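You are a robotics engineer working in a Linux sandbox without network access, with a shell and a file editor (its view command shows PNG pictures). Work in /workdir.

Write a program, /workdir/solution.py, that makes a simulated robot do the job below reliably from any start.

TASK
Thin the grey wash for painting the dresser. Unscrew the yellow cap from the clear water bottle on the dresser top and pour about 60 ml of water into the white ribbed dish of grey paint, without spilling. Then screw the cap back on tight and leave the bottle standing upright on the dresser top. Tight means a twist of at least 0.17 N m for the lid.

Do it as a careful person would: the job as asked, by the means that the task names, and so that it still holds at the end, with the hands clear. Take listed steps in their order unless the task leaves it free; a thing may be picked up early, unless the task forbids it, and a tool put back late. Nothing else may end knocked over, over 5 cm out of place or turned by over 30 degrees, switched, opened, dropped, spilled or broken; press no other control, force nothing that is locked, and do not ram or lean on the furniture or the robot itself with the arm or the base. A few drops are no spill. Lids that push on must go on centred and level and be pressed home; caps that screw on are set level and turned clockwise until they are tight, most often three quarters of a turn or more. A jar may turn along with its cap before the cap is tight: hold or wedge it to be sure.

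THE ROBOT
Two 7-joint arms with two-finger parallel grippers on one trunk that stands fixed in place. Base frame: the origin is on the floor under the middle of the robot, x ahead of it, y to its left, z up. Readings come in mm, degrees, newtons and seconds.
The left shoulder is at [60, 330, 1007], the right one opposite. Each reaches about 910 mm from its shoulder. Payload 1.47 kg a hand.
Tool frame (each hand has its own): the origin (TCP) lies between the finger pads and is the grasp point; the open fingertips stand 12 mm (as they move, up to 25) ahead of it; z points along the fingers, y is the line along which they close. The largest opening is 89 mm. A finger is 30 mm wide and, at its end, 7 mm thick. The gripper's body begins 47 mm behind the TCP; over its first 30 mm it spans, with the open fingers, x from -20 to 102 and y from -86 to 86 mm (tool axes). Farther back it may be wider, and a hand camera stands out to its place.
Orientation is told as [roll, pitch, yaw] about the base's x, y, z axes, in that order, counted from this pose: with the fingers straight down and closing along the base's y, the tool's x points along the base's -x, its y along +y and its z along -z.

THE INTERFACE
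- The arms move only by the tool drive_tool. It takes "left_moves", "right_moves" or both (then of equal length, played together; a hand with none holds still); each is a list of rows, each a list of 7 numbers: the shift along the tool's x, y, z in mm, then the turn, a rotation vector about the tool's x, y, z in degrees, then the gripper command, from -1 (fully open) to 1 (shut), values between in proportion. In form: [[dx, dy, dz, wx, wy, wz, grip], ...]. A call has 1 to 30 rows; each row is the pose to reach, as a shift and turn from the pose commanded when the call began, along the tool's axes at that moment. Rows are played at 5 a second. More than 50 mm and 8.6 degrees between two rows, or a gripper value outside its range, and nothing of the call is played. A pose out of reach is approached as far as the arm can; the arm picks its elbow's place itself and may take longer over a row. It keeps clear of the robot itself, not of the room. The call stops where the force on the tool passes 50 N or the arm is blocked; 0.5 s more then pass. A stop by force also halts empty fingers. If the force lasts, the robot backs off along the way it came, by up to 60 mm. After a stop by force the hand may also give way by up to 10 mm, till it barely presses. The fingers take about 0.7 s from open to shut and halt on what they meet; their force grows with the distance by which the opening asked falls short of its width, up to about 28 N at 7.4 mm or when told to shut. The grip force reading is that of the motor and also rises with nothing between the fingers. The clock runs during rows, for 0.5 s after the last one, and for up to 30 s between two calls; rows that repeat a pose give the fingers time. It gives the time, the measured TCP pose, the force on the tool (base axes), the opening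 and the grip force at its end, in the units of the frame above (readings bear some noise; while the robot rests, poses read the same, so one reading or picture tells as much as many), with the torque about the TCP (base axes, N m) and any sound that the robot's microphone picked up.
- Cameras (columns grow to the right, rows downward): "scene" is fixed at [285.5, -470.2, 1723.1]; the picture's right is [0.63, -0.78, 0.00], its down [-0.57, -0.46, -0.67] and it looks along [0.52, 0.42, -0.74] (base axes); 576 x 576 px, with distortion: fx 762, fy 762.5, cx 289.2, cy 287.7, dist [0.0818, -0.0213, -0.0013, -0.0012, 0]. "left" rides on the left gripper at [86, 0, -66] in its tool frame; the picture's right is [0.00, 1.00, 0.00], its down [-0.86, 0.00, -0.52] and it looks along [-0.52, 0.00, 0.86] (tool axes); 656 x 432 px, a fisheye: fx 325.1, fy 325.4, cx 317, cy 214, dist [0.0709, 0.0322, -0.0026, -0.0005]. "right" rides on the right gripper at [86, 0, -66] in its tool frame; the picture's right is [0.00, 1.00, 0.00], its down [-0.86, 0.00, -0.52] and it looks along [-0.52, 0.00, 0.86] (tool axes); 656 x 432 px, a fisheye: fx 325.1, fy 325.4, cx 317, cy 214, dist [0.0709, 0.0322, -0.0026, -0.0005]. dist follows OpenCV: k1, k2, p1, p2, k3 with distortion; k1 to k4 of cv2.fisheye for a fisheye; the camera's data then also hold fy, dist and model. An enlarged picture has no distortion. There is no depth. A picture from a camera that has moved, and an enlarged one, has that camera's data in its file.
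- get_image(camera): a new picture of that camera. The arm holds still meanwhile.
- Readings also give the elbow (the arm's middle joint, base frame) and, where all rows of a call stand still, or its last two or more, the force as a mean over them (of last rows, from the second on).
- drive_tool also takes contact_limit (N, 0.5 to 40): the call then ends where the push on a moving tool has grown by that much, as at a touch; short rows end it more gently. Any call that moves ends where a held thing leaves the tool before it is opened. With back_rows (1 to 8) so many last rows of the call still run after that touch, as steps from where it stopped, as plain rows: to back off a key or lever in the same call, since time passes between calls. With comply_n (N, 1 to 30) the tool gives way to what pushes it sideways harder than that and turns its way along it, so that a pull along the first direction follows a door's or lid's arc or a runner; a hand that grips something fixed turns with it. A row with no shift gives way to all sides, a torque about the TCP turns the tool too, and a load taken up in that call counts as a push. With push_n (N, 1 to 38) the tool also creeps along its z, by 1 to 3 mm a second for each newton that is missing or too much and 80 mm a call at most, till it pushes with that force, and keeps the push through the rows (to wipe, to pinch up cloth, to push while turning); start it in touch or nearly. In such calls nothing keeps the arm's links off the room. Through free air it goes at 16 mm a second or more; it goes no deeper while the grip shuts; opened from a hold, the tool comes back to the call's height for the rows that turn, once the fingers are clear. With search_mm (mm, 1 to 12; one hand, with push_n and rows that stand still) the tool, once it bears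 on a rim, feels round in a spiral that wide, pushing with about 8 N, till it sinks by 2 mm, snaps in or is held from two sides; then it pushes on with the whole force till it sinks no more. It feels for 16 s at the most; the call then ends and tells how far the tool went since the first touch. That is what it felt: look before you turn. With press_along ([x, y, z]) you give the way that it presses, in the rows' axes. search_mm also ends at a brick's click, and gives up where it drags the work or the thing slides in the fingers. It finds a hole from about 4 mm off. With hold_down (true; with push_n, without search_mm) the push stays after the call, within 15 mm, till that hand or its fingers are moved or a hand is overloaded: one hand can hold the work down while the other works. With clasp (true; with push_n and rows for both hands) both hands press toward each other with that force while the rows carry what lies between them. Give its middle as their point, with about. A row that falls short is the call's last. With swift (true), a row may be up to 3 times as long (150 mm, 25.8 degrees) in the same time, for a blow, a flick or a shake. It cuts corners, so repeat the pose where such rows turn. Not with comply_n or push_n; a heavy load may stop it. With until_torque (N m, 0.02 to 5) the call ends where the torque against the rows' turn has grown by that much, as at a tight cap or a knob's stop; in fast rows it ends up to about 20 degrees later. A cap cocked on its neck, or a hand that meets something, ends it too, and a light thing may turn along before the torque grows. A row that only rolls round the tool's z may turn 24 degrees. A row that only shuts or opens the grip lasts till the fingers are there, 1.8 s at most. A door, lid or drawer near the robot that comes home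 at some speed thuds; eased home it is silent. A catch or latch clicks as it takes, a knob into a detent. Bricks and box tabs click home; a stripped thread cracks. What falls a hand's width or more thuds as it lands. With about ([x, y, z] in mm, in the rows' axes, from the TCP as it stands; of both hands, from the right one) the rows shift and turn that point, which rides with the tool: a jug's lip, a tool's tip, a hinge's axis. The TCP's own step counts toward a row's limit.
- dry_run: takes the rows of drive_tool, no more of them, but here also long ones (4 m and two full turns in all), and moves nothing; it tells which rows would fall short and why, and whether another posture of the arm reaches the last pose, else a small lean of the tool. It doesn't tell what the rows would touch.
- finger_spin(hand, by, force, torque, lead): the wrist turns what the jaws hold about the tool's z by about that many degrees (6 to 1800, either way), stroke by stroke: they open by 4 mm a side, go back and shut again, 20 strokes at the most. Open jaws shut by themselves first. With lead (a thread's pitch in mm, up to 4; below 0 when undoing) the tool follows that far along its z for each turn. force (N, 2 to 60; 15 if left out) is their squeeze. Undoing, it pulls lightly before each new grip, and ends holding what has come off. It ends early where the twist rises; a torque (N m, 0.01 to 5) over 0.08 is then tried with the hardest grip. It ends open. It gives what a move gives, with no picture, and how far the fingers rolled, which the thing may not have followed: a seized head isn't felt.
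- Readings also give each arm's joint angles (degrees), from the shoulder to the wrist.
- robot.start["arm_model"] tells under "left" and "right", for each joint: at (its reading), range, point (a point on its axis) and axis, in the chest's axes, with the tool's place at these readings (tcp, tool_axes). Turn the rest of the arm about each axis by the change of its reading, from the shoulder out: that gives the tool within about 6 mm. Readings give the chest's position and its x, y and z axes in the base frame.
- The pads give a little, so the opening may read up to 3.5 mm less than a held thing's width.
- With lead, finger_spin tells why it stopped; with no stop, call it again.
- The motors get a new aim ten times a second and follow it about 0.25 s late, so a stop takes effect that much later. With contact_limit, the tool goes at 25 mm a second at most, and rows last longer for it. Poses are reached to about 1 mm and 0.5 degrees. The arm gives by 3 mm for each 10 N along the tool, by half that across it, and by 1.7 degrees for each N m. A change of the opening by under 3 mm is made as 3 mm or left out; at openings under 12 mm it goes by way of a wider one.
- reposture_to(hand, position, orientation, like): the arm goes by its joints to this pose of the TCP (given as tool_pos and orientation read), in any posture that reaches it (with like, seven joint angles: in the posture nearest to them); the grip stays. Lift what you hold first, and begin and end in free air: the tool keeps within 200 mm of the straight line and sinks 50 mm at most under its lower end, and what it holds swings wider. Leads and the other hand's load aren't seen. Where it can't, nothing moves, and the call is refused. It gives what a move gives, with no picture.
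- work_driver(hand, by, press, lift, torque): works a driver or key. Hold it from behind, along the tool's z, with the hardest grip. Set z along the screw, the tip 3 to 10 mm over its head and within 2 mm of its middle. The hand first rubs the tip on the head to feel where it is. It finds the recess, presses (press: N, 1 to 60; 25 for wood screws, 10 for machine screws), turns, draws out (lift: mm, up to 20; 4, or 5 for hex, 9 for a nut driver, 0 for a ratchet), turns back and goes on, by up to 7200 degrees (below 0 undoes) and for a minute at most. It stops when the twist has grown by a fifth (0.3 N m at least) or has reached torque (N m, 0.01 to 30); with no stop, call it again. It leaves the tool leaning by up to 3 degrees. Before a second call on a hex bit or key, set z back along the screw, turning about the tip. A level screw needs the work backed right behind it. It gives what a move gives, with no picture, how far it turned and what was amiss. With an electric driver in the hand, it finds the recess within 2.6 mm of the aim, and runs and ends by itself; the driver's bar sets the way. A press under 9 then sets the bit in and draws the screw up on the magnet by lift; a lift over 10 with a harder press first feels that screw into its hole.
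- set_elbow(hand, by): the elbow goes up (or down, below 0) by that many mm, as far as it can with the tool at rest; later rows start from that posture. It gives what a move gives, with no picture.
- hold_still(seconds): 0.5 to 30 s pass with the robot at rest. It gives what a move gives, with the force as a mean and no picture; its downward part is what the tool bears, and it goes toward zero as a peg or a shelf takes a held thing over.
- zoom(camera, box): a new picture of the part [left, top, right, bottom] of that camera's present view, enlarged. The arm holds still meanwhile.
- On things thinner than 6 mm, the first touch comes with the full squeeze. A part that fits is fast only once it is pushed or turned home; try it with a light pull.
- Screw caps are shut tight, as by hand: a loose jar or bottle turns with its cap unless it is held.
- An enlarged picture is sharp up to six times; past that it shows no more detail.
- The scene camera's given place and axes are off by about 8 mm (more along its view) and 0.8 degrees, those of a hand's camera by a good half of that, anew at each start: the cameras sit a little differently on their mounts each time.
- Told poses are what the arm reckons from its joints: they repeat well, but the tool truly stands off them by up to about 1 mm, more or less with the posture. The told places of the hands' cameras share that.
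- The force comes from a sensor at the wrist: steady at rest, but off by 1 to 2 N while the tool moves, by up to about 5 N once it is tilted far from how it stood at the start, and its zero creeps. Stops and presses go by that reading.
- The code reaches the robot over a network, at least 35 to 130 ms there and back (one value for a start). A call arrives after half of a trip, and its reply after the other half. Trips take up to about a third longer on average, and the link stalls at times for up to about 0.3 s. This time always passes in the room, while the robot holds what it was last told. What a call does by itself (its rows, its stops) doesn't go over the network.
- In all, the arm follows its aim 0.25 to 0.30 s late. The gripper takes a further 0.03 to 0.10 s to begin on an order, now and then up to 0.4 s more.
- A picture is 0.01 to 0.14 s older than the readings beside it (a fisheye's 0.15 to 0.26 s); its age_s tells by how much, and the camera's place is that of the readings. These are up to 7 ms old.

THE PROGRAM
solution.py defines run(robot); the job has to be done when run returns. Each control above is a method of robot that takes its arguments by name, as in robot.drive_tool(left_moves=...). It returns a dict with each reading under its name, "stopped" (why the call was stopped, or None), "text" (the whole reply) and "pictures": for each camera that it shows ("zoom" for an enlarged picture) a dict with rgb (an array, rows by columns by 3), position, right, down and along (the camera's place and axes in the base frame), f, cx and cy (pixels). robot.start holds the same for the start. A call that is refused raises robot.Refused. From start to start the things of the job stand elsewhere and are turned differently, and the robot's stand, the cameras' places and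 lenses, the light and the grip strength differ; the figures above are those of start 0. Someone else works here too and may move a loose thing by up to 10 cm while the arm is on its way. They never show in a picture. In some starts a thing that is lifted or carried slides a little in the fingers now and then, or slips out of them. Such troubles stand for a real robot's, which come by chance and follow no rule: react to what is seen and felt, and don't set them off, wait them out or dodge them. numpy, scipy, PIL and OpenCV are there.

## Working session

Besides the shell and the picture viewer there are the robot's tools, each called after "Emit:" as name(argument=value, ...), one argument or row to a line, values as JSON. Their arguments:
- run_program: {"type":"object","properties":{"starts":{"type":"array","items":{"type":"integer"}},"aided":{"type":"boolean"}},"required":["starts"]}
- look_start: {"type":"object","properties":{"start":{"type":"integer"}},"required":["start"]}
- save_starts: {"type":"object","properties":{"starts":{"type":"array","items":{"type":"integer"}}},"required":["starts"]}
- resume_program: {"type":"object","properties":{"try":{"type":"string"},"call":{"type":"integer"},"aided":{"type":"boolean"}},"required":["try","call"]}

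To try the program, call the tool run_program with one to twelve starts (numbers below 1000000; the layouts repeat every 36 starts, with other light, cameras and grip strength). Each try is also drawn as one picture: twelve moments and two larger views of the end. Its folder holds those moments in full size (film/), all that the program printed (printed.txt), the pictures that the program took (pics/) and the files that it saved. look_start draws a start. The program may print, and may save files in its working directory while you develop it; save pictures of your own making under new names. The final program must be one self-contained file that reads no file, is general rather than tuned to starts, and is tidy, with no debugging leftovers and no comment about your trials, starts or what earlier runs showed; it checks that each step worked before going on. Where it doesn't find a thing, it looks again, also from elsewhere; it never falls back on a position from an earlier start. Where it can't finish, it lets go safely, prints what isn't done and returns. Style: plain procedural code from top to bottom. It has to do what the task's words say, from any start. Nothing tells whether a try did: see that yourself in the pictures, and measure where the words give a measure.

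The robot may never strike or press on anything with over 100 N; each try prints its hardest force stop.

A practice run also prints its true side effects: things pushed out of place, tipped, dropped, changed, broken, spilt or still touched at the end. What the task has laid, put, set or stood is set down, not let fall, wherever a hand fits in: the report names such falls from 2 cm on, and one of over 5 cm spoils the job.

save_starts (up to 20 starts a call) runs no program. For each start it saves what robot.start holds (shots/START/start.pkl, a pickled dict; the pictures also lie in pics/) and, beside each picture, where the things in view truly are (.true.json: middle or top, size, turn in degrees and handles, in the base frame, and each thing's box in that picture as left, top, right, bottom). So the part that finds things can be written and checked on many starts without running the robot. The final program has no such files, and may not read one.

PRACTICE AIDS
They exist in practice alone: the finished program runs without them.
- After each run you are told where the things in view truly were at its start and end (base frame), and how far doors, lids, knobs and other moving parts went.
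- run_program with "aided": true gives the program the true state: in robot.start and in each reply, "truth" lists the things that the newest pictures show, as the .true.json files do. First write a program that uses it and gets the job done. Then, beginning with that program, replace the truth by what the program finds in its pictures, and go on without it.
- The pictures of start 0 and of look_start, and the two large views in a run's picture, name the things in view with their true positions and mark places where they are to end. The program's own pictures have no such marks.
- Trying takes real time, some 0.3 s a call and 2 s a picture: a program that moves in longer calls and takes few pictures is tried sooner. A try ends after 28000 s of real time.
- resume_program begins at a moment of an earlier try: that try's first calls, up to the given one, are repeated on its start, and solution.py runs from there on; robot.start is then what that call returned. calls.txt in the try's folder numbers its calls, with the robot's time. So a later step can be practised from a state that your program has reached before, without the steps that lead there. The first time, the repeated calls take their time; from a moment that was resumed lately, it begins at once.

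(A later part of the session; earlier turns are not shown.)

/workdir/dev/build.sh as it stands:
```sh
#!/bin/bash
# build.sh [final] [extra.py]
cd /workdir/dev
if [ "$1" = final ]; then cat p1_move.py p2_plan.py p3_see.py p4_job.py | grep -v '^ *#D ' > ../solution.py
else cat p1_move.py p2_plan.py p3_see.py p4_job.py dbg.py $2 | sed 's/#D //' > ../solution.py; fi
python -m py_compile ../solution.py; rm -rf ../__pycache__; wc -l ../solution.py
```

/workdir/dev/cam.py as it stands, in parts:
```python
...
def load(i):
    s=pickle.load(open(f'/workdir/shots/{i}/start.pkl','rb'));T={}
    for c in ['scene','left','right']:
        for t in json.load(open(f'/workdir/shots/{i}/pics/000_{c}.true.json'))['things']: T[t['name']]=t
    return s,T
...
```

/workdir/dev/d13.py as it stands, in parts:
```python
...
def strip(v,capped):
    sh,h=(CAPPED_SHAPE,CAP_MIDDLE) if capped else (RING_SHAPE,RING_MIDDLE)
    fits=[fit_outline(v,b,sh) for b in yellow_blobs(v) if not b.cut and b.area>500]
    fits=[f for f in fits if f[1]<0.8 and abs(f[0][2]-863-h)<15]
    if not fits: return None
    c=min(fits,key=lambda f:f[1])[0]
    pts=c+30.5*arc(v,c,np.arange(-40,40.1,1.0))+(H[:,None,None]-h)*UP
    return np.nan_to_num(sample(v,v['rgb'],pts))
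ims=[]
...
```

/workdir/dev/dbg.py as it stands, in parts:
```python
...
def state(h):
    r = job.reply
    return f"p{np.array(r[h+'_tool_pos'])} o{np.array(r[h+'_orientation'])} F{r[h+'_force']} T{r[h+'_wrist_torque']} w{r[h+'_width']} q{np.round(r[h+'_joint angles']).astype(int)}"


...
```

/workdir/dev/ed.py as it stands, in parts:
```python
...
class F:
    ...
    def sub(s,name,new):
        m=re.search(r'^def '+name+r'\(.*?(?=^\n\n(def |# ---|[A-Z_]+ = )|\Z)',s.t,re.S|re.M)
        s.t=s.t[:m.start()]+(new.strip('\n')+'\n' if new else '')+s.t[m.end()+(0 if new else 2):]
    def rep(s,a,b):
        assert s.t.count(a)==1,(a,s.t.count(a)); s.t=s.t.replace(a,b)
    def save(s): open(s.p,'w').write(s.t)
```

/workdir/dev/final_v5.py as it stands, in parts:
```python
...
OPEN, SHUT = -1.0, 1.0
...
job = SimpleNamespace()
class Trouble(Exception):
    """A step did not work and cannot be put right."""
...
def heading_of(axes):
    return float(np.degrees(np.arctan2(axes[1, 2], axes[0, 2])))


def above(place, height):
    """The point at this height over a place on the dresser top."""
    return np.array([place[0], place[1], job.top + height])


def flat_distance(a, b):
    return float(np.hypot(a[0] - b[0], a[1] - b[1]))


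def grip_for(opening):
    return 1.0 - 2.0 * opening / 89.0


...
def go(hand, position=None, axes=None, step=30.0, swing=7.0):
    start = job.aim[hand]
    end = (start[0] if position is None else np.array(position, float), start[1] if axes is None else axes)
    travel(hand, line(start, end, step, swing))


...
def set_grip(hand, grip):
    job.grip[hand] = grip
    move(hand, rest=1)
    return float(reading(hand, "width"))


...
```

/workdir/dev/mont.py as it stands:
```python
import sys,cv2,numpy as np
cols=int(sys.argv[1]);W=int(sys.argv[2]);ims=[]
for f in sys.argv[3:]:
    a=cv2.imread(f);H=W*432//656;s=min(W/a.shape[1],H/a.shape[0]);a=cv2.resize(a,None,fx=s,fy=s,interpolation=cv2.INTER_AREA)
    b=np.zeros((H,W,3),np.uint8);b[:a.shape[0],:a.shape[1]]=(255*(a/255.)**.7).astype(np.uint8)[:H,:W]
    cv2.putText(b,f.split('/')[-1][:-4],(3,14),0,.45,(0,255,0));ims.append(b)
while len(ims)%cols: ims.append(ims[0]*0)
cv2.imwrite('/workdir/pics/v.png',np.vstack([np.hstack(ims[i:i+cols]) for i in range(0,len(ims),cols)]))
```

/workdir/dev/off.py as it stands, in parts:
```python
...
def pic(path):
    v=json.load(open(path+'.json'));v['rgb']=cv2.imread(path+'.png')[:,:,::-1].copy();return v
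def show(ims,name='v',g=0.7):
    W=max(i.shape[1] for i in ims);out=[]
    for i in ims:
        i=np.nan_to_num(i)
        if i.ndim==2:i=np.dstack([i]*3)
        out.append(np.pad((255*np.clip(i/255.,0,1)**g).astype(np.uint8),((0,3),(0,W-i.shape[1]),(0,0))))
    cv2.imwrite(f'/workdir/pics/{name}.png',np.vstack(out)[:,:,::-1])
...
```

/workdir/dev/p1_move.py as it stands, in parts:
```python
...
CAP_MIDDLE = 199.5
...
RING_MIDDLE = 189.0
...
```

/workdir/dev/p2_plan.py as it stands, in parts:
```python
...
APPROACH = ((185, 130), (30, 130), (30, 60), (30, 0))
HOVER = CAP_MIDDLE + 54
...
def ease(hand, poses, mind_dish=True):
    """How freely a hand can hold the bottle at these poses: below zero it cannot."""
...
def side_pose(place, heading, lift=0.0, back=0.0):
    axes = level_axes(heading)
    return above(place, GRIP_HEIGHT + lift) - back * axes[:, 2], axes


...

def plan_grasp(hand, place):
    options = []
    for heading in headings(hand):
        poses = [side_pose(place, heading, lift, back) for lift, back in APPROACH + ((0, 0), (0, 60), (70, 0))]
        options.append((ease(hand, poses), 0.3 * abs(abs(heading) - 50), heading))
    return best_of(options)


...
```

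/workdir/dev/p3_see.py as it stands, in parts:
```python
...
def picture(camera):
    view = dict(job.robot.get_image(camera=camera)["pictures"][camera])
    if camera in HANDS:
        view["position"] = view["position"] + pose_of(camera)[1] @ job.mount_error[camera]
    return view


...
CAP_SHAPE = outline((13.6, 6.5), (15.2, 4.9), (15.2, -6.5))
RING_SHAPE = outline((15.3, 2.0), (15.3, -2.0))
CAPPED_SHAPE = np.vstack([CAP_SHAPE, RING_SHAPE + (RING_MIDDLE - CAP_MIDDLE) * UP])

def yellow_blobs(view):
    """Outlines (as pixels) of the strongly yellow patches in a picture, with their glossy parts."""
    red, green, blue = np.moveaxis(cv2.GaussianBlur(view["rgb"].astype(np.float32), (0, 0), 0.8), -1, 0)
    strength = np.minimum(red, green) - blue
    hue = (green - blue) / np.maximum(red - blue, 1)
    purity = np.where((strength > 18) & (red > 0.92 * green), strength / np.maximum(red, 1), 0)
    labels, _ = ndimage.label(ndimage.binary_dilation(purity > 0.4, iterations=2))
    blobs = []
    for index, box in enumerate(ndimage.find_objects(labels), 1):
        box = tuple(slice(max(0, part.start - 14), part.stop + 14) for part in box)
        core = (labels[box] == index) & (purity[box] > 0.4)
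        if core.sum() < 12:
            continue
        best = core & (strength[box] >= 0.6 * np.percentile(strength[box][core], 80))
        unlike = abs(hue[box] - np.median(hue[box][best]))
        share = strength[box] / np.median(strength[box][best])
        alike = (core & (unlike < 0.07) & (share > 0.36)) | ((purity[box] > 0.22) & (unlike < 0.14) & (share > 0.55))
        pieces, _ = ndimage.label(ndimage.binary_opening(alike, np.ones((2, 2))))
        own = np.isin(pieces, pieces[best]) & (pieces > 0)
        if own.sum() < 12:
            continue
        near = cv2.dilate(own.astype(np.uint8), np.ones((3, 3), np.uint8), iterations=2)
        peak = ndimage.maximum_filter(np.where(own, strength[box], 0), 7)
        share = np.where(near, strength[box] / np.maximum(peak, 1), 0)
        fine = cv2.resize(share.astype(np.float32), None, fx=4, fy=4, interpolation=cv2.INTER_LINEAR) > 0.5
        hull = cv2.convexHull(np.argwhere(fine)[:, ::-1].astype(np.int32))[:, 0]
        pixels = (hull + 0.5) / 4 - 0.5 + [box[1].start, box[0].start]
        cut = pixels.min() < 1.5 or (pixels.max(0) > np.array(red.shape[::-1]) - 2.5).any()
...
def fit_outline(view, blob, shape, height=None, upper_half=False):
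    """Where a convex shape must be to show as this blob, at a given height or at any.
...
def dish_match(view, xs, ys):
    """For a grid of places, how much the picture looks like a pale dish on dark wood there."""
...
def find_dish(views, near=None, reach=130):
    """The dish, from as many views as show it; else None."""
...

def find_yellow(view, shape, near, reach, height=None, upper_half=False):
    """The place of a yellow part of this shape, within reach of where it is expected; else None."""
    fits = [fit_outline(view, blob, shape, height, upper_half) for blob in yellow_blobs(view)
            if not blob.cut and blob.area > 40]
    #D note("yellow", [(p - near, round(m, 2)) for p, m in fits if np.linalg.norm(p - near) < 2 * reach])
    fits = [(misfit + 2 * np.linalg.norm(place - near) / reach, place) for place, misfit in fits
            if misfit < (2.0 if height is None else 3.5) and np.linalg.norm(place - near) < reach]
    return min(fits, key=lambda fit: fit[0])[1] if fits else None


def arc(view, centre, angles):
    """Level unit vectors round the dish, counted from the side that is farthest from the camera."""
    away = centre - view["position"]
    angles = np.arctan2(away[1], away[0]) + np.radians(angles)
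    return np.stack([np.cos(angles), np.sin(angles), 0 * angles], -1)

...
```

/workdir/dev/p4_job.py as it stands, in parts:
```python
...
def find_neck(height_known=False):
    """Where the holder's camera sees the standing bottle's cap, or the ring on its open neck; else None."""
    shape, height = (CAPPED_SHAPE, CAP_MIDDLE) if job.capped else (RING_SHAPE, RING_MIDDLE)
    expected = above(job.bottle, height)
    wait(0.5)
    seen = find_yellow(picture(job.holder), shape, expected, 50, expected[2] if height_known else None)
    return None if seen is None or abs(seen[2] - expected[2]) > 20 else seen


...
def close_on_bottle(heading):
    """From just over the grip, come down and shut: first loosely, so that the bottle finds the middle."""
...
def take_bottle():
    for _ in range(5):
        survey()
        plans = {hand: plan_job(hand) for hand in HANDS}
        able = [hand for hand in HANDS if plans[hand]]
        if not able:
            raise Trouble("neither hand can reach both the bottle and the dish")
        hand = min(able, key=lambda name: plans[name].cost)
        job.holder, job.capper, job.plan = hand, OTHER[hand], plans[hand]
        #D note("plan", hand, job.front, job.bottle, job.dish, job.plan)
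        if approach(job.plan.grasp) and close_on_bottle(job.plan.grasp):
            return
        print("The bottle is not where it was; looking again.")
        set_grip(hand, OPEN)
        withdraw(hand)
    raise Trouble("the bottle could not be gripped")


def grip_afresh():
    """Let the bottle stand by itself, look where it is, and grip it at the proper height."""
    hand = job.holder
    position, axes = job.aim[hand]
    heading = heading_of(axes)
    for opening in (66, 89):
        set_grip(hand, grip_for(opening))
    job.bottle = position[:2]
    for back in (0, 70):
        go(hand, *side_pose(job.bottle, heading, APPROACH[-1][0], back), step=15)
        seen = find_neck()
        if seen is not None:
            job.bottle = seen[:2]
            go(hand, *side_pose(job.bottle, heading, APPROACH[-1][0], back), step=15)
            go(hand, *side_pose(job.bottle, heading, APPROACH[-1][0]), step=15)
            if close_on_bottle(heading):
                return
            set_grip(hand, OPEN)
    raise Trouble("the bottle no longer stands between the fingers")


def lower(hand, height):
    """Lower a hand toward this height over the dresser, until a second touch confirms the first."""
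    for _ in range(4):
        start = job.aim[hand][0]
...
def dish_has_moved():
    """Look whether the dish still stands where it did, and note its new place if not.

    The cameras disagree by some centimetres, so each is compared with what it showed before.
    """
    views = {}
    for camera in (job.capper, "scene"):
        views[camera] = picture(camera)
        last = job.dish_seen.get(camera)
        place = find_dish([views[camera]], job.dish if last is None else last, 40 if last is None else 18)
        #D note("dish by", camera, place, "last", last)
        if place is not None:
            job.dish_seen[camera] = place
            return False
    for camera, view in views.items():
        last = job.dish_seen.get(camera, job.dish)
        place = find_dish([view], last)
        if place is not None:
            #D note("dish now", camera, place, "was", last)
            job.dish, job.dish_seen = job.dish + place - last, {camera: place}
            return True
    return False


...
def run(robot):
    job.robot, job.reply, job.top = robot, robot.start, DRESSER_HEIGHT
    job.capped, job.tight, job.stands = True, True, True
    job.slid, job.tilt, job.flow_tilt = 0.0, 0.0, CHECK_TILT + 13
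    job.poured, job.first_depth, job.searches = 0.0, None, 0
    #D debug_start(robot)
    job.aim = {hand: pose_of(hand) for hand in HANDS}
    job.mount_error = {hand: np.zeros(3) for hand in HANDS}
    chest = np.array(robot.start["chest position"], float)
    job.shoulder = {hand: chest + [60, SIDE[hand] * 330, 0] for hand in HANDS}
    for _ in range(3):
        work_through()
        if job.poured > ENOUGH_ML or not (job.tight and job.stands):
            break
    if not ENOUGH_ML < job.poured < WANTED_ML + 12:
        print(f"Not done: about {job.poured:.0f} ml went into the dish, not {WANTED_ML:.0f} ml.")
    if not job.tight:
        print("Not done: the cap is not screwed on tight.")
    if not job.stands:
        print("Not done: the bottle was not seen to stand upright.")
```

View /workdir/pics/v.png

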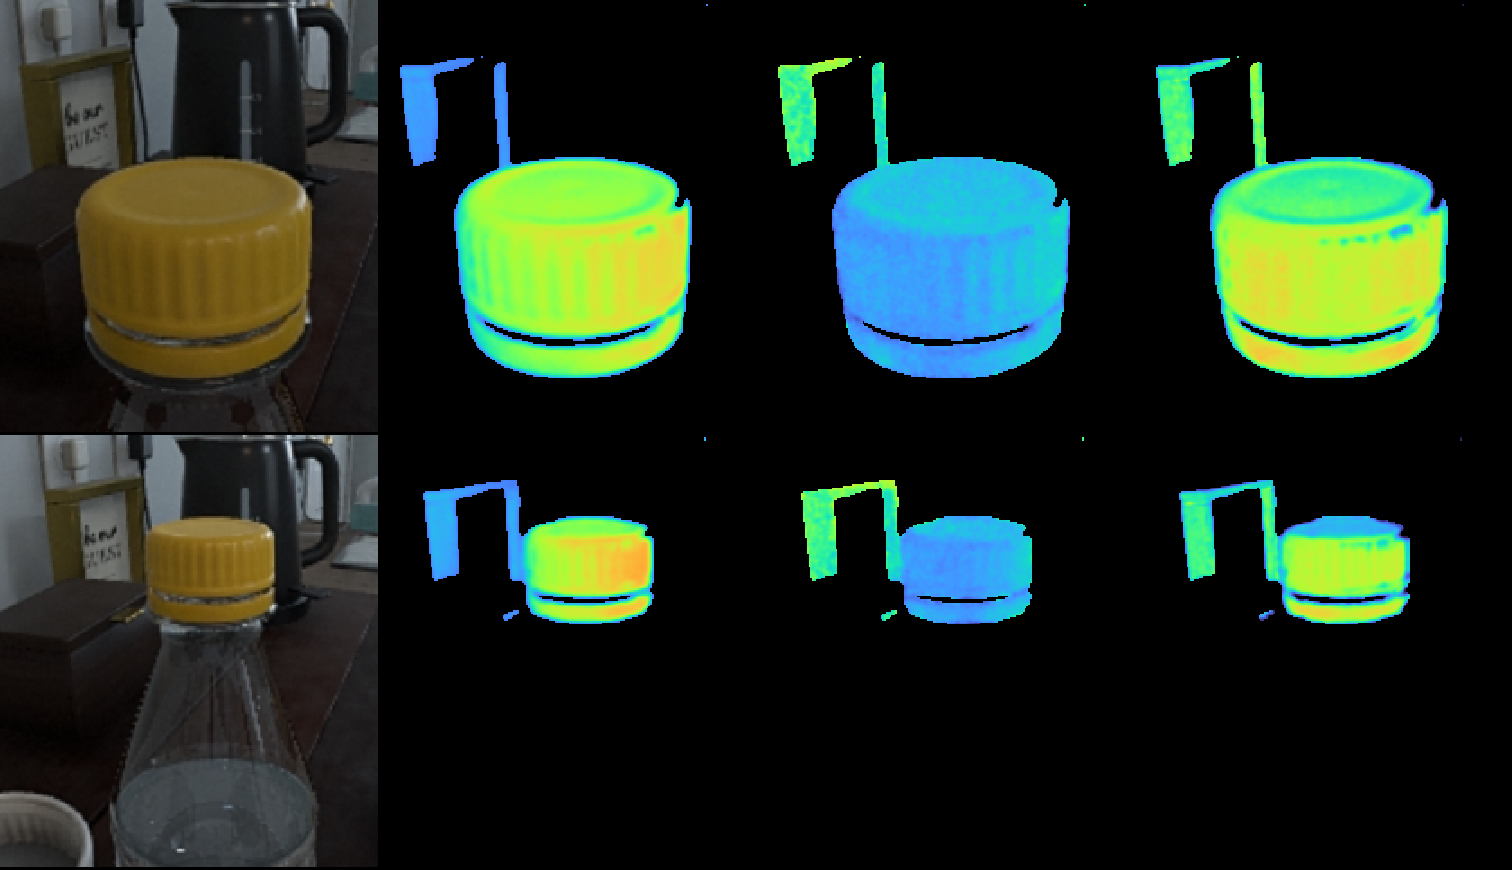

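```bash
cd /workdir/dev; nproc; cat ../runs/048_start150/calls.txt | awk '{printf "%s:%s:%s  ", $1,$2,substr($4,1,5)}' | cut -c1-3800; echo; ls ../runs/048_start150/pics/*.png | xargs -n1 basename | tr '\n' ' '
```

```text
2
1:2.8:drive  2:2.8:get_i  3:2.9:get_i  4:3.0:get_i  5:6.9:repos  6:9.7:drive  7:10.8:hold_  8:10.9:get_i  9:11.7:drive  10:13.8:drive  11:14.9:hold_  12:15.0:get_i  13:16.6:drive  14:17.4:drive  15:18.5:hold_  16:18.6:get_i  17:20.4:drive  18:21.4:hold_  19:21.5:get_i  20:23.3:drive  21:24.4:hold_  22:24.5:get_i  23:25.6:hold_  24:25.7:get_i  25:27.0:drive  26:28.1:hold_  27:28.2:get_i  28:29.4:drive  29:30.6:hold_  30:32.8:drive  31:34.5:drive  32:35.7:drive  33:37.4:drive  34:37.5:get_i  35:37.6:get_i  36:39.0:drive  37:40.2:hold_  38:45.1:drive  39:46.3:hold_  40:48.5:drive  41:50.4:drive  42:51.8:drive  43:52.8:drive  44:53.9:hold_  45:54.0:get_i  46:54.8:drive  47:55.8:drive  48:56.8:drive  49:58.0:hold_  50:59.2:drive  51:60.9:drive  52:62.1:drive  53:63.3:drive  54:66.3:repos  55:69.5:drive  56:70.5:hold_  57:70.6:get_i  58:73.9:drive  59:77.1:drive  60:78.2:hold_  61:78.2:get_i  62:79.1:drive  63:80.7:drive  64:83.0:drive  65:84.3:drive  66:85.3:drive  67:86.7:drive  68:87.5:drive  69:88.5:hold_  70:89.4:drive  71:90.5:hold_  72:91.2:drive  73:93.4:drive  74:94.8:drive  75:113.1:finge  76:114.1:drive  77:115.7:drive  78:116.7:drive  79:116.7:get_i  80:120.0:drive  81:123.1:drive  82:123.2:get_i  83:123.3:get_i  84:123.5:get_i  85:126.1:drive  86:127.3:hold_  87:131.8:drive  88:132.9:hold_  89:133.7:drive  90:134.9:hold_  91:140.8:drive  92:142.0:hold_  93:142.1:get_i  94:142.2:get_i  95:142.3:get_i  96:144.6:drive  97:145.8:hold_  98:155.2:drive  99:156.4:hold_  100:158.3:drive  101:159.5:drive  102:160.7:drive  103:161.9:drive  104:162.9:drive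  105:164.0:hold_  106:164.1:get_i  107:164.9:drive  108:165.7:drive  109:166.7:drive  110:167.9:hold_  111:169.1:drive  112:170.3:drive  113:171.5:drive  114:173.2:drive  115:173.3:get_i  116:173.4:get_i  117:174.7:drive  118:174.8:get_i  119:174.9:get_i  120:175.1:get_i  121:176.3:drive  122:177.5:hold_  123:185.9:drive  124:187.1:hold_  125:187.2:get_i  126:187.3:get_i  127:187.5:get_i  128:190.5:drive  129:190.6:get_i  130:191.8:drive  131:195.4:hold_  132:195.5:get_i  133:196.7:drive  134:196.8:get_i  135:197.7:drive  136:197.8:get_i  137:198.6:drive  138:198.7:get_i  139:199.6:drive  140:199.7:get_i  141:200.5:drive  142:200.6:get_i  143:201.4:drive  144:201.5:get_i  145:202.4:drive  146:202.4:get_i  147:203.3:drive  148:203.4:get_i  149:204.2:drive  150:204.3:get_i  151:205.1:drive  152:205.2:get_i  153:206.1:drive  154:206.2:get_i  155:207.0:drive  156:207.1:get_i  157:207.9:drive  158:208.0:get_i  159:208.8:drive  160:208.9:get_i  161:209.8:drive  162:209.9:get_i  163:210.7:drive  164:210.8:get_i  165:211.6:drive  166:211.7:get_i  167:212.7:drive  168:212.8:get_i  169:213.7:drive  170:213.8:get_i  171:214.6:drive  172:214.7:get_i  173:215.5:drive  174:215.6:get_i  175:216.4:drive  176:216.5:get_i  177:217.4:drive  178:217.5:get_i  179:218.3:drive  180:218.4:get_i  181:219.2:drive  182:219.3:get_i  183:220.1:drive  184:220.2:get_i  185:221.1:drive  186:221.1:get_i  187:222.0:drive  188:222.1:get_i  189:222.9:drive  190:223.0:get_i  191:223.9:drive  192:223.9:get_i  193:224.8:drive  194:224.9:get_i  195:225.7:drive  196:225.8:get_i  197:226.6:drive  198:226.7:get_i  199:227.5:drive  200:227.6:get_i  201:228.5:drive  202:228.6:get_i  203:229.4:drive  204:229.5:get_i  205:231.1:hold_  206:231.2:get_i  207:232.9:hold_  208:235.9:hold_  209:236.9:drive  210:238.3:drive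  211:241.9:hold_  212:242.0:get_i  213:243.8:drive  214:245.0:drive  215:250.6:hold_  216:251.6:drive  217:253.0:drive  218:256.6:hold_  219:256.8:get_i  220:258.9:drive  221:260.1:drive  222:261.2:drive  223:262.6:drive  224:266.2:hold_  225:266.3:get_i  226:268.3:drive  227:269.5:drive  228:270.5:drive  229:271.9:drive  230:275.5:hold_  231:275.6:get_i  232:277.6:drive  233:278.8:drive  234:279.8:drive  235:281.4:

000_left.png 000_right.png 000_scene.png 002_left.png 003_right.png 004_scene.png 009_right.png 014_right.png 018_right.png 022_right.png 025_right.png 028_right.png 031_right.png 040_left.png 041_scene.png 053_right.png 068_left.png 073_left.png 096_left.png 100_left.png 101_scene.png 102_right.png 113_right.png 114_left.png 115_scene.png 128_right.png 138_left.png 139_scene.png 141_left.png 142_scene.png 143_right.png 149_right.png 150_left.png 151_scene.png 153_right.png 156_right.png 158_right.png 161_right.png 163_right.png 165_right.png 167_right.png 169_right.png 171_right.png 173_right.png 175_right.png 177_right.png 179_right.png 181_right.png 183_right.png 186_right.png 188_right.png 190_right.png 192_right.png 194_right.png 196_right.png 198_right.png 200_right.png 202_right.png 204_right.png 206_right.png 208_right.png 211_right.png 213_right.png 215_right.png 217_right.png 219_right.png 221_right.png 223_right.png 225_right.png 227_right.png 229_right.png 231_right.png 233_right.png 240_right.png 248_right.png 255_right.png 261_right.png 268_right.png 274_right.png 277_right.png 288_right.png 299_left.png 304_left.png 327_right.png 
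```

View /workdir/runs/048_start150/film.png

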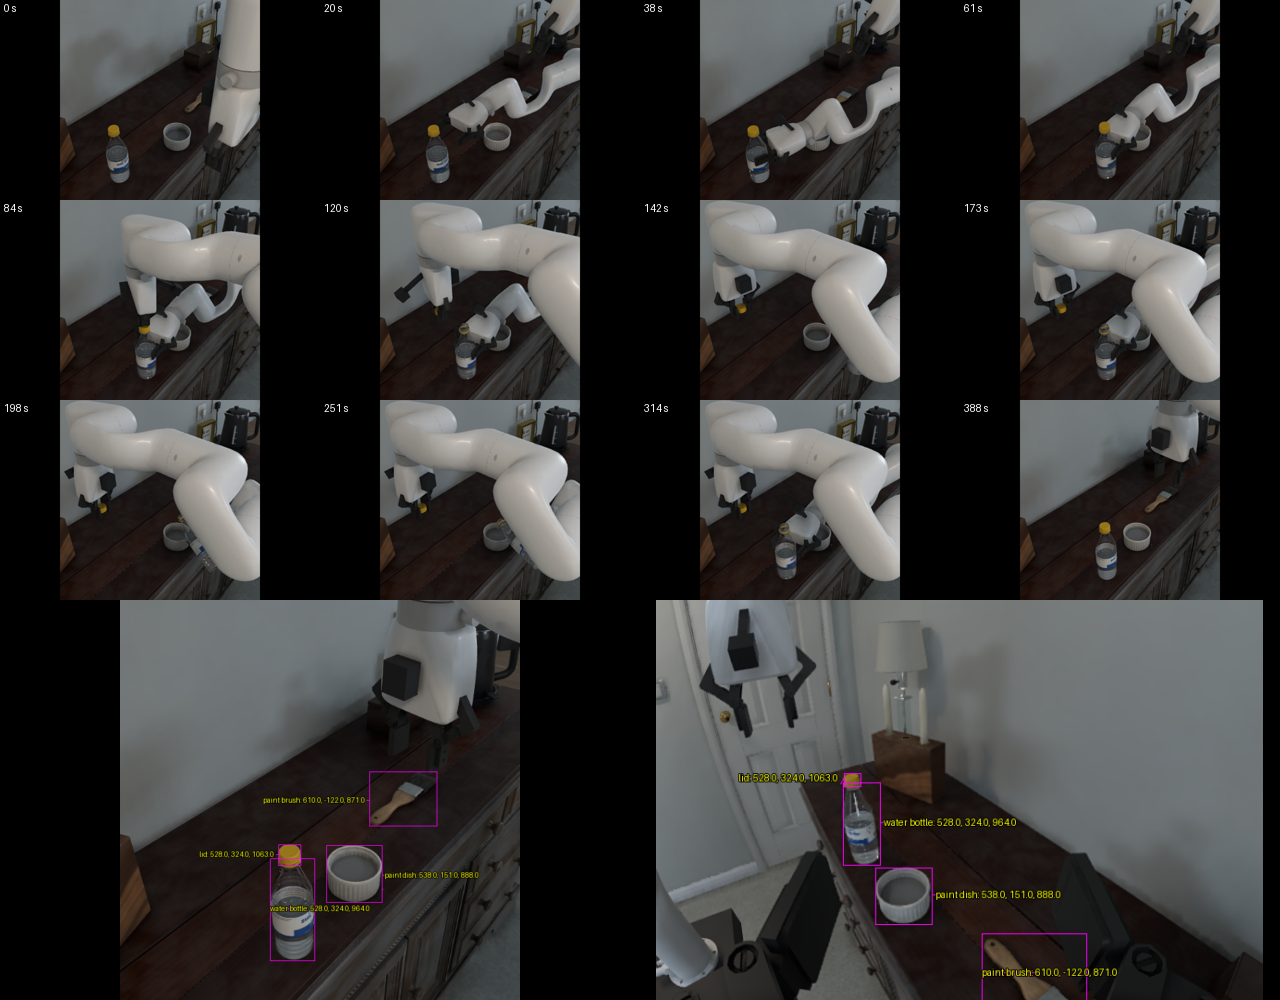

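```bash
cd /workdir/dev; P=../runs/048_start150/pics; python mont.py 4 400 $P/002_left.png $P/004_scene.png $P/040_left.png $P/041_scene.png $P/100_left.png $P/101_scene.png $P/114_left.png $P/115_scene.png $P/138_left.png $P/139_scene.png $P/150_left.png $P/151_scene.png; cat ../runs/048_start150/pics/114_left.json; cat > d16.py <<'EOF'
exec(open('off.py').read())
robot_mask=lambda v: np.zeros(v['rgb'].shape[:2],bool)
for n in '002_left 004_scene 040_left 041_scene 100_left 101_scene 114_left 115_scene 138_left 139_scene 150_left 151_scene'.split():
    v=pic('/workdir/runs/048_start150/pics/'+n)
    near=np.array([538,151.])
    xs,ys=(np.arange(m-130,m+130,3.0) for m in near)
    m=dish_match(v,xs,ys); i,j=np.unravel_index(m.argmax(),m.shape)
    c=m[37:50,37:50]
    print(n,find_dish([v],near,60),'best',xs[i],ys[j],round(m.max(),2),'near',round(c.max(),2))
EOF
python d16.py
```

```text
{"position": [721.1, 368.1, 1185.4], "right": [-0.1928, -0.9813, -0.0022], "down": [-0.8442, 0.1647, 0.5102], "along": [-0.5002, 0.1003, -0.8601], "f": 325.1, "cx": 317.0, "cy": 214.0, "fy": 325.4, "dist": [0.0709, 0.0322, -0.0026, -0.0005], "model": "fisheye", "age_s": 0.228}002_left [537.9 154.2] best 531.0 153.0 1.0 near 1.0
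004_scene [529.5 140. ] best 525.0 144.0 1.0 near 1.0
040_left None best 468.0 195.0 0.59 near 0.43
041_scene None best 609.0 237.0 0.57 near 0.33
100_left None best 441.0 180.0 0.58 near 0.44
101_scene None best 606.0 150.0 0.56 near 0.37
114_left None best 531.0 141.0 0.66 near 0.66
115_scene [527.4 145.9] best 525.0 147.0 0.85 near 0.85
138_left None best 435.0 186.0 0.56 near 0.47
139_scene None best 600.0 156.0 0.59 near 0.39
150_left None best 534.0 141.0 0.64 near 0.64
151_scene [529.8 141.5] best 534.0 135.0 0.87 near 0.87
```

View /workdir/pics/v.png

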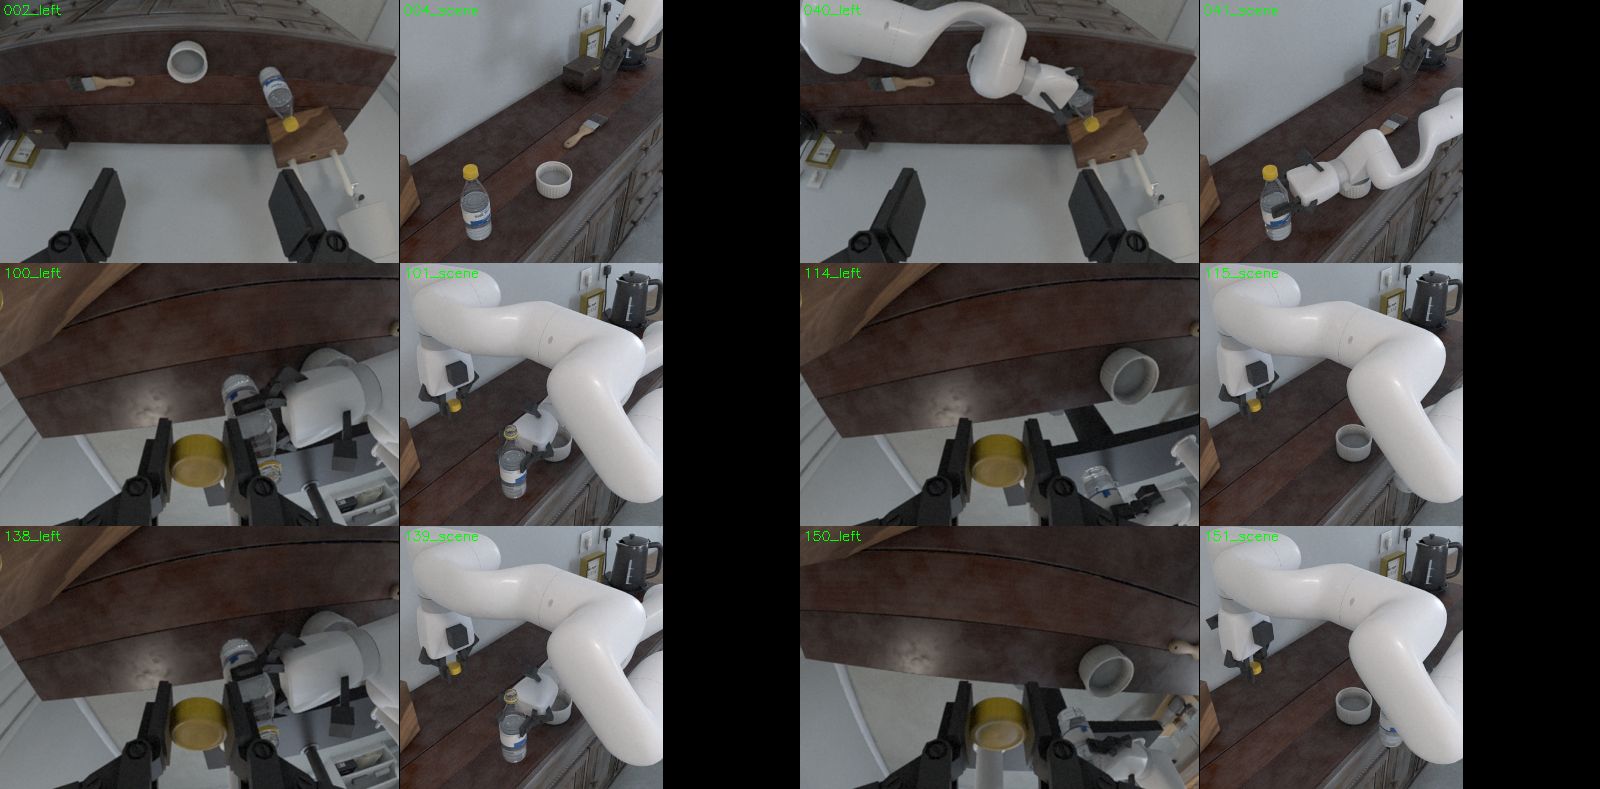

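```bash
cd /workdir/dev; cp p3_see.py p3_v5.txt; cp p4_job.py p4_v5.txt; cp p2_plan.py p2_v5.txt; cat ed.py; python - <<'EOF'
from ed import F
f=F('p3_see.py')
f.rep('''def yellow_blobs(view):
    """Outlines (as pixels) of the strongly yellow patches in a picture, with their glossy parts."""''',
'''def yellow_blobs(view, strict=False):
    """Outlines (as pixels) of the strongly yellow patches in a picture.

    A patch takes in its shaded and glossy parts; a strict one leaves them out, and so any gilt thing behind it.
    """''')
f.rep('''(share > 0.55))
''','''(share > 0.55))
        if strict:
            alike &= (unlike < 0.05) & (share > 0.6)
''')
f.save()
EOF
cat > d17.py <<'EOF'
exec(open('off.py').read())
out=[]
for d in sorted(sum([glob.glob(f'/workdir/runs/{r}_*') for r in sys.argv[2:]],[])):
    k=0
    for f in sorted(glob.glob(d+'/pics/*.png')):
        if '/000_' in f or 'scene' in f: continue
        v=json.load(open(f[:-4]+'.json'))
        al,dn,rt=(np.array(v[n]) for n in('along','down','right'))
        x=-0.52*al-0.86*dn; z=0.86*al-0.52*dn; x/=np.linalg.norm(x); z/=np.linalg.norm(z)
        if abs(z[2])>0.1: continue
        A=np.array([x,rt,z]).T; tcp=np.array(v['position'])-86*x+66*z
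        level=x[2]>0.998
        if not level:
            k+=1
            if k%6!=1: continue
        elif tcp[2]>863+200: continue
        v=pic(f[:-4]); res=[]
        shapes={'cap':(CAPPED_SHAPE,CAP_MIDDLE),'ring':(RING_SHAPE,RING_MIDDLE)} if level else {'tilt':(RING_SHAPE@A[:,[1,2,0]].T,0)}
        for strict in (False,True):
            fits=[]
            for b in yellow_blobs(v,strict):
                if b.cut or b.area<150: continue
                for name,(sh,h) in shapes.items():
                    p,m=fit_outline(v,b,sh)
                    rel=A.T@(p-tcp)
                    if abs(rel[1])<25 and -30<rel[2]<160 and (abs(p[2]-863-h)<35 if level else abs(rel[0]-79)<40 and abs(rel[2])<30): fits.append((m,name,p))
            res.append(min(fits,key=lambda t:t[0]) if fits else None)
        out.append((f[:-4],res))
pickle.dump(out,open(sys.argv[1],'wb'))
EOF
(OMP_NUM_THREADS=1 python d17.py /tmp/a.pkl 048 031 026 & OMP_NUM_THREADS=1 python d17.py /tmp/b.pkl 030 028 021 ; wait)
```

```text
import re
class F:
    def __init__(s,p): s.p='/workdir/dev/'+p; s.t=open(s.p).read()
    def sub(s,name,new):
        m=re.search(r'^def '+name+r'\(.*?(?=^\n\n(def |# ---|[A-Z_]+ = )|\Z)',s.t,re.S|re.M)
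        s.t=s.t[:m.start()]+(new.strip('\n')+'\n' if new else '')+s.t[m.end()+(0 if new else 2):]
    def rep(s,a,b):
        assert s.t.count(a)==1,(a,s.t.count(a)); s.t=s.t.replace(a,b)
    def save(s): open(s.p,'w').write(s.t)
```

```bash
cd /workdir/dev; cat > d18.py <<'EOF'
import pickle,numpy as np
np.set_printoptions(precision=1,suppress=True)
o=pickle.load(open('/tmp/a.pkl','rb'))+pickle.load(open('/tmp/b.pkl','rb'))
print(len(o))
for n in ('cap','ring','tilt'):
    r=[(a[0],b[0] if b else 9,np.linalg.norm(a[2]-b[2]) if b else 99) for f,(a,b) in o if a and a[1]==n]
    r=np.array(r); print(n,len(r),'loose',np.percentile(r[:,0],[50,90,99,100]).round(2).tolist(),'strict',np.percentile(r[:,1],[50,90,99,100]).round(2).tolist(),'diff',np.percentile(r[:,2],[50,90,99,100]).round(2).tolist())
for f,(a,b) in o:
    if a is None or a[0]>0.75 or (b and b[0]<a[0]-0.25): print(f[14:],a and (round(a[0],2),a[1],a[2]),b and (round(b[0],2),b[1],b[2]))
EOF
python d18.py | sed 's/array//g' | head -120
```

```text
1307
cap 539 loose [0.09, 0.19, 2.22, 3.42] strict [0.13, 0.35, 0.88, 3.43] diff [0.19, 1.54, 5.47, 54.08]
ring 290 loose [0.18, 0.53, 0.85, 1.94] strict [0.23, 0.76, 1.63, 2.05] diff [0.28, 1.64, 21.29, 63.25]
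tilt 476 loose [0.15, 0.25, 0.43, 1.32] strict [0.24, 0.44, 1.16, 1.46] diff [0.77, 8.09, 12.51, 16.75]
026_start81/pics/072_left (0.62, 'cap', ([ 616. , -196. , 1067.6])) (0.1, 'cap', ([ 616. , -196.1, 1067.6]))
026_start81/pics/320_left (0.53, 'cap', ([ 615.9, -197.7, 1067.5])) (0.16, 'cap', ([ 616. , -198.7, 1067.4]))
026_start84/pics/303_left (0.78, 'ring', ([ 534.5,   -6.7, 1042.4])) (0.92, 'cap', ([ 541.1,  -19.1, 1055.3]))
031_start143/pics/021_left (2.14, 'cap', ([ 818. , -118.7, 1063.8])) (0.32, 'cap', ([ 817.7, -118.1, 1064.1]))
031_start143/pics/221_left (0.84, 'ring', ([ 571.6, -240.7, 1052.8])) (0.69, 'ring', ([ 571.5, -240. , 1053.4]))
048_start144/pics/014_left (0.71, 'cap', ([ 652. , -146.8, 1063.9])) (0.4, 'cap', ([ 652.6, -148. , 1063.6]))
048_start144/pics/018_left (1.1, 'cap', ([ 651.4, -145.3, 1064.2])) (0.17, 'cap', ([ 651.5, -145.6, 1064.1]))
048_start144/pics/025_left (0.89, 'cap', ([ 651.2, -145.4, 1064. ])) (0.15, 'cap', ([ 651.3, -145.6, 1063.9]))
048_start144/pics/028_left (0.64, 'cap', ([ 651.1, -145.3, 1064. ])) (0.15, 'cap', ([ 651.2, -145.5, 1064. ]))
048_start144/pics/031_left (1.74, 'cap', ([ 650.8, -144.4, 1064.2])) (0.08, 'cap', ([ 650.8, -144.6, 1064. ]))
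048_start144/pics/052_left (1.92, 'cap', ([ 638.1, -222.5, 1064.4])) (0.12, 'cap', ([ 638.1, -222.6, 1064.3]))
048_start144/pics/221_left (0.89, 'ring', ([ 725.5, -229.6, 1067.3])) (0.12, 'ring', ([ 727.2, -231. , 1067.2]))
048_start145/pics/051_left (1.27, 'cap', ([ 597.4, -114. , 1069. ])) (0.08, 'cap', ([ 597.4, -114. , 1069.1]))
048_start147/pics/052_left (2.25, 'cap', ([ 585.5, -204.7, 1059.1])) (0.06, 'cap', ([ 585.5, -204.8, 1059. ]))
048_start147/pics/055_left (2.12, 'cap', ([ 585.5, -205. , 1059.3])) (0.16, 'cap', ([ 585.6, -205.7, 1059.1]))
048_start147/pics/087_left (2.23, 'cap', ([ 585.4, -204.4, 1058.9])) (0.06, 'cap', ([ 585.4, -204.6, 1058.8]))
048_start147/pics/117_left (2.3, 'cap', ([ 585.4, -204.6, 1058.9])) (0.06, 'cap', ([ 585.5, -204.7, 1058.9]))
048_start147/pics/145_left (2.25, 'cap', ([ 585.3, -204.4, 1059. ])) (0.06, 'cap', ([ 585.4, -204.5, 1058.9]))
048_start147/pics/168_left (0.88, 'ring', ([ 608.9, -263.1, 1051.9])) (0.21, 'cap', ([ 585.7, -204.7, 1059.4]))
048_start147/pics/191_left (1.7, 'cap', ([ 585.4, -204.3, 1059.4])) (0.19, 'cap', ([ 585.3, -204. , 1059.5]))
048_start147/pics/194_left (2.22, 'cap', ([ 585.3, -204.3, 1059. ])) (0.05, 'cap', ([ 585.3, -204.4, 1058.9]))
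048_start147/pics/223_left (2.22, 'cap', ([ 585.7, -204.5, 1059. ])) (0.05, 'cap', ([ 585.7, -204.6, 1058.9]))
048_start147/pics/246_left (0.52, 'ring', ([ 607.5, -262.3, 1052.7])) (0.19, 'cap', ([ 585.4, -204.4, 1059.5]))
048_start147/pics/267_left (1.86, 'cap', ([ 585.6, -204.8, 1059.5])) (0.18, 'cap', ([ 585.5, -204.2, 1059.7]))
048_start147/pics/271_left (2.16, 'cap', ([ 585.6, -204.6, 1058.9])) (0.08, 'cap', ([ 585.6, -204.7, 1058.9]))
048_start147/pics/292_left (0.62, 'ring', ([ 599.8, -241.7, 1055.7])) (0.17, 'cap', ([ 585.4, -204.9, 1059.3]))
048_start147/pics/508_left (1.61, 'cap', ([ 586.1, -205.1, 1059.3])) (0.17, 'cap', ([ 586. , -204.7, 1059.5]))
048_start150/pics/113_right None None
048_start153/pics/072_left (1.53, 'cap', ([ 619.5, -203.8, 1064.9])) (0.11, 'cap', ([ 619.5, -204. , 1064.8]))
021_start66/pics/108_right (1.32, 'tilt', ([ 806.2, -147. , 1035.5])) (1.33, 'tilt', ([ 806.2, -146.8, 1035.3]))
021_start66/pics/112_right (1.94, 'ring', ([ 782.9,  -93.7, 1051.9])) (1.81, 'ring', ([ 783.1,  -93.3, 1049.4]))
021_start66/pics/129_right None None
028_start108/pics/030_left (0.34, 'cap', ([ 651.6, -142.6, 1064.9])) (0.08, 'cap', ([ 651.6, -142.8, 1064.8]))
028_start108/pics/052_left (0.93, 'cap', ([ 645.2, -245. , 1065. ])) (0.08, 'cap', ([ 645.2, -245.1, 1064.9]))
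028_start109/pics/053_left (1.43, 'cap', ([ 600.7, -120.8, 1067.4])) (0.08, 'cap', ([ 600.7, -121. , 1067.3]))
028_start111/pics/053_left (1.71, 'cap', ([ 580.3, -205.4, 1063.1])) (0.07, 'cap', ([ 580.3, -205.6, 1063. ]))
030_start126/pics/053_left (0.88, 'cap', ([ 591.3,  -58.4, 1066.1])) (0.08, 'cap', ([ 591.3,  -58.5, 1066.1]))
030_start126/pics/105_left (3.42, 'cap', ([ 690.3, -179.6, 1089.8])) (3.43, 'cap', ([ 691.2, -180.7, 1089.6]))
030_start126/pics/241_left (0.78, 'ring', ([ 713.6, -189.1, 1082.9])) (0.41, 'ring', ([ 722.8, -199.9, 1081.4]))
030_start126/pics/309_left (0.71, 'cap', ([ 593. ,  -63.7, 1066. ])) (0.19, 'cap', ([ 592.8,  -63.1, 1066.2]))
```

```bash
cd /workdir/dev; python - <<'EOF'
from ed import F
f=F('p3_see.py')
f.sub('find_yellow','''
def find_yellow(view, shape, near, reach, height=None, upper_half=False):
    """The place of a yellow part of this shape, within reach of where it is expected; else None."""
    fits = []
    for strict in (False, True):
        for blob in yellow_blobs(view, strict):
            if blob.cut or blob.area <= 40:
                continue
            place, misfit = fit_outline(view, blob, shape, height, upper_half)
            distance = np.linalg.norm(place - near)
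            if misfit < (2.0 if height is None else 3.5) and distance < reach:
                fits.append((misfit + 2 * distance / reach + 0.6 * strict, place))
                #D job.fits = getattr(job, "fits", [])[-20:] + [(strict, round(misfit, 2), place)]
    return min(fits, key=lambda fit: fit[0])[1] if fits else None
''')
f.save()
f=F('p2_plan.py')
f.rep('''def plan_grasp(hand, place):
    options = []
''','''def plan_grasp(hand, place):
    """The heading to take the bottle from: if it can be helped, none that has failed before."""
    options = []
''')
f.rep('''        options.append((ease(hand, poses), 0.3 * abs(abs(heading) - 50), heading))
''','''        failures = sum(abs(heading - other) < 12 for other in job.failed_headings)
        options.append((ease(hand, poses), 0.3 * abs(abs(heading) - 50) + 50 * failures, heading))
''')
f.save()
f=F('p4_job.py')
f.rep('''        print("The bottle is not where it was; looking again.")
''','''        print("The bottle was not found where it had been seen; looking again.")
        job.failed_headings.append(job.plan.grasp)
''')
f.rep('''    job.poured, job.first_depth, job.searches = 0.0, None, 0
''','''    job.poured, job.first_depth, job.searches = 0.0, None, 0
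    job.failed_headings = []
''')
f.sub('grip_afresh','''
def grip_afresh():
    """Let the bottle stand by itself, look where it is, and grip it at the proper height."""
    hand, lift = job.holder, APPROACH[-1][0]
    position, axes = job.aim[hand]
    heading = heading_of(axes)
    for opening in (66, 89):
        set_grip(hand, grip_for(opening))
    job.bottle = position[:2]
    for back, swing in ((0, 0), (70, 0), (70, 15), (70, -15)):
        look = side_pose(job.bottle, heading + swing, lift, back)
        if swing and ease(hand, [look]) < 4:
            continue
        go(hand, *look, step=15)
        seen = find_neck()
        if seen is not None:
            job.bottle = seen[:2]
            go(hand, *side_pose(job.bottle, heading, lift, back), step=15)
            go(hand, *side_pose(job.bottle, heading, lift), step=15)
            if close_on_bottle(heading):
                return
            set_grip(hand, OPEN)
    raise Trouble("the bottle is not to be found between the fingers")
''')
f.rep('''        place = find_dish([view], last)
        if place is not None:
''','''        place = find_dish([view], last)
        if place is not None and flat_distance(place, last) > 18:
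''')
f.save()
EOF
diff p4_v5.txt p4_job.py; cat > d19.py <<'EOF'
# how often does the strict blob win, and by how much does the answer change
exec(open('off.py').read())
old={}; exec(open('final_v5.py').read(),old); old['job'].top=863.
n=0
for d in sorted(sum([glob.glob(f'/workdir/runs/{r}_*') for r in sys.argv[1:]],[])):
    k=0
    for f in sorted(glob.glob(d+'/pics/*.png')):
        if '/000_' in f or 'scene' in f: continue
        v=json.load(open(f[:-4]+'.json'))
        al,dn,rt=(np.array(v[n]) for n in('along','down','right'))
        x=-0.52*al-0.86*dn; z=0.86*al-0.52*dn; x/=np.linalg.norm(x); z/=np.linalg.norm(z)
        A=np.array([x,rt,z]).T; tcp=np.array(v['position'])-86*x+66*z
        calls=[]
        if z[2]<-0.999 and abs(tcp[2]-863-HOVER)<2:
            calls=[('cap above',(CAPPED_SHAPE,above(tcp,CAP_MIDDLE),25,863+CAP_MIDDLE,False)),('ring above',(RING_SHAPE,above(tcp,RING_MIDDLE),25,863+RING_MIDDLE,True)),('held',(CAP_SHAPE,tcp+4*z,28,None,True))]
        elif abs(z[2])<0.1 and (x[2]<0.998):
            k+=1
            if k%3==1: calls=[('tilt',(RING_SHAPE@A[:,[1,2,0]].T,tcp+79*x,50))]
        if not calls: continue
        v=pic(f[:-4])
        for name,a in calls:
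            job.fits=[]
            p,q=old['find_yellow'](v,*a),find_yellow(v,*a); n+=1
            if (p is None)!=(q is None) or (p is not None and np.linalg.norm(p-q)>1e-6):
                print(f[14:],name,None if p is None else p-a[1],q-a[1],[(s,m) for s,m,_ in job.fits],flush=True)
print(n)
EOF
(OMP_NUM_THREADS=1 python d19.py 048 031 > /tmp/a.txt & OMP_NUM_THREADS=1 python d19.py 030 028 > /tmp/b.txt; wait); cat /tmp/a.txt /tmp/b.txt | cut -c1-200
```

```text
114c114,115
<         print("The bottle is not where it was; looking again.")
---
>         print("The bottle was not found where it had been seen; looking again.")
>         job.failed_headings.append(job.plan.grasp)
122c123
<     hand = job.holder
---
>     hand, lift = job.holder, APPROACH[-1][0]
128,129c129,133
<     for back in (0, 70):
<         go(hand, *side_pose(job.bottle, heading, APPROACH[-1][0], back), step=15)
---
>     for back, swing in ((0, 0), (70, 0), (70, 15), (70, -15)):
>         look = side_pose(job.bottle, heading + swing, lift, back)
>         if swing and ease(hand, [look]) < 4:
>             continue
>         go(hand, *look, step=15)
133,134c137,138
<             go(hand, *side_pose(job.bottle, heading, APPROACH[-1][0], back), step=15)
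<             go(hand, *side_pose(job.bottle, heading, APPROACH[-1][0]), step=15)
---
>             go(hand, *side_pose(job.bottle, heading, lift, back), step=15)
>             go(hand, *side_pose(job.bottle, heading, lift), step=15)
138c142
<     raise Trouble("the bottle no longer stands between the fingers")
---
>     raise Trouble("the bottle is not to be found between the fingers")
198c202
<         if place is not None:
---
>         if place is not None and flat_distance(place, last) > 18:
692a697
>     job.failed_headings = []
877
901
```

```bash
cd /workdir/dev; cat > x9.py <<'EOF'


_find_neck, _afresh = find_neck, grip_afresh
BLIND = {"n": 1}


def find_neck(height_known=False):
    seen = _find_neck(height_known)
    if BLIND["n"] > 0 and not height_known:
        BLIND["n"] -= 1
        print("blinded", state(job.holder)[:60])
        return None
    return seen


def grip_afresh():
    BLIND["n"] = 2 if job.holder == "right" else 3
    _afresh()
    print("afresh", state(job.holder)[:100], job.bottle, job.failed_headings, job.plan)


def uncap():
    job.poured = 60
    raise Trouble("end of test")
EOF
./build.sh dbg x9.py
cat > d20.py <<'EOF'
exec(open('d13.py').read().split('ims=[]')[0])
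d='/workdir/runs/'+sys.argv[1]; ims=[]
for f in sorted(glob.glob(d+'/pics/*.png')):
    if '/000_' in f or 'scene' in f: continue
    v=json.load(open(f[:-4]+'.json'))
    if abs(v['right'][2])<0.03 and abs(v['along'][2]+0.52)<0.04 and abs(v['position'][2]-863-226)<2.5:
        for c in (True,False):
            s=strip(pic(f[:-4]),c)
            if s is not None:
                im=cv2.resize(np.clip(s/np.percentile(s,97)*255,0,255),None,fx=1.6,fy=1.6)
                for h in range(65,134,5):
                    y=int((134-h)/0.25*1.6);im[y,0:10]=[255,0,0]
                    if h%10==0: cv2.putText(im,str(h),(12,y+4),0,0.4,(255,255,0))
                cv2.putText(im,f.split('/')[-1][:3]+'CR'[not c],(50,14),0,0.5,(0,255,0),2); ims.append(im); break
show([np.hstack(ims)],g=0.9)
EOF
python d20.py 048_start148
```

```text
1678 ../solution.py
```

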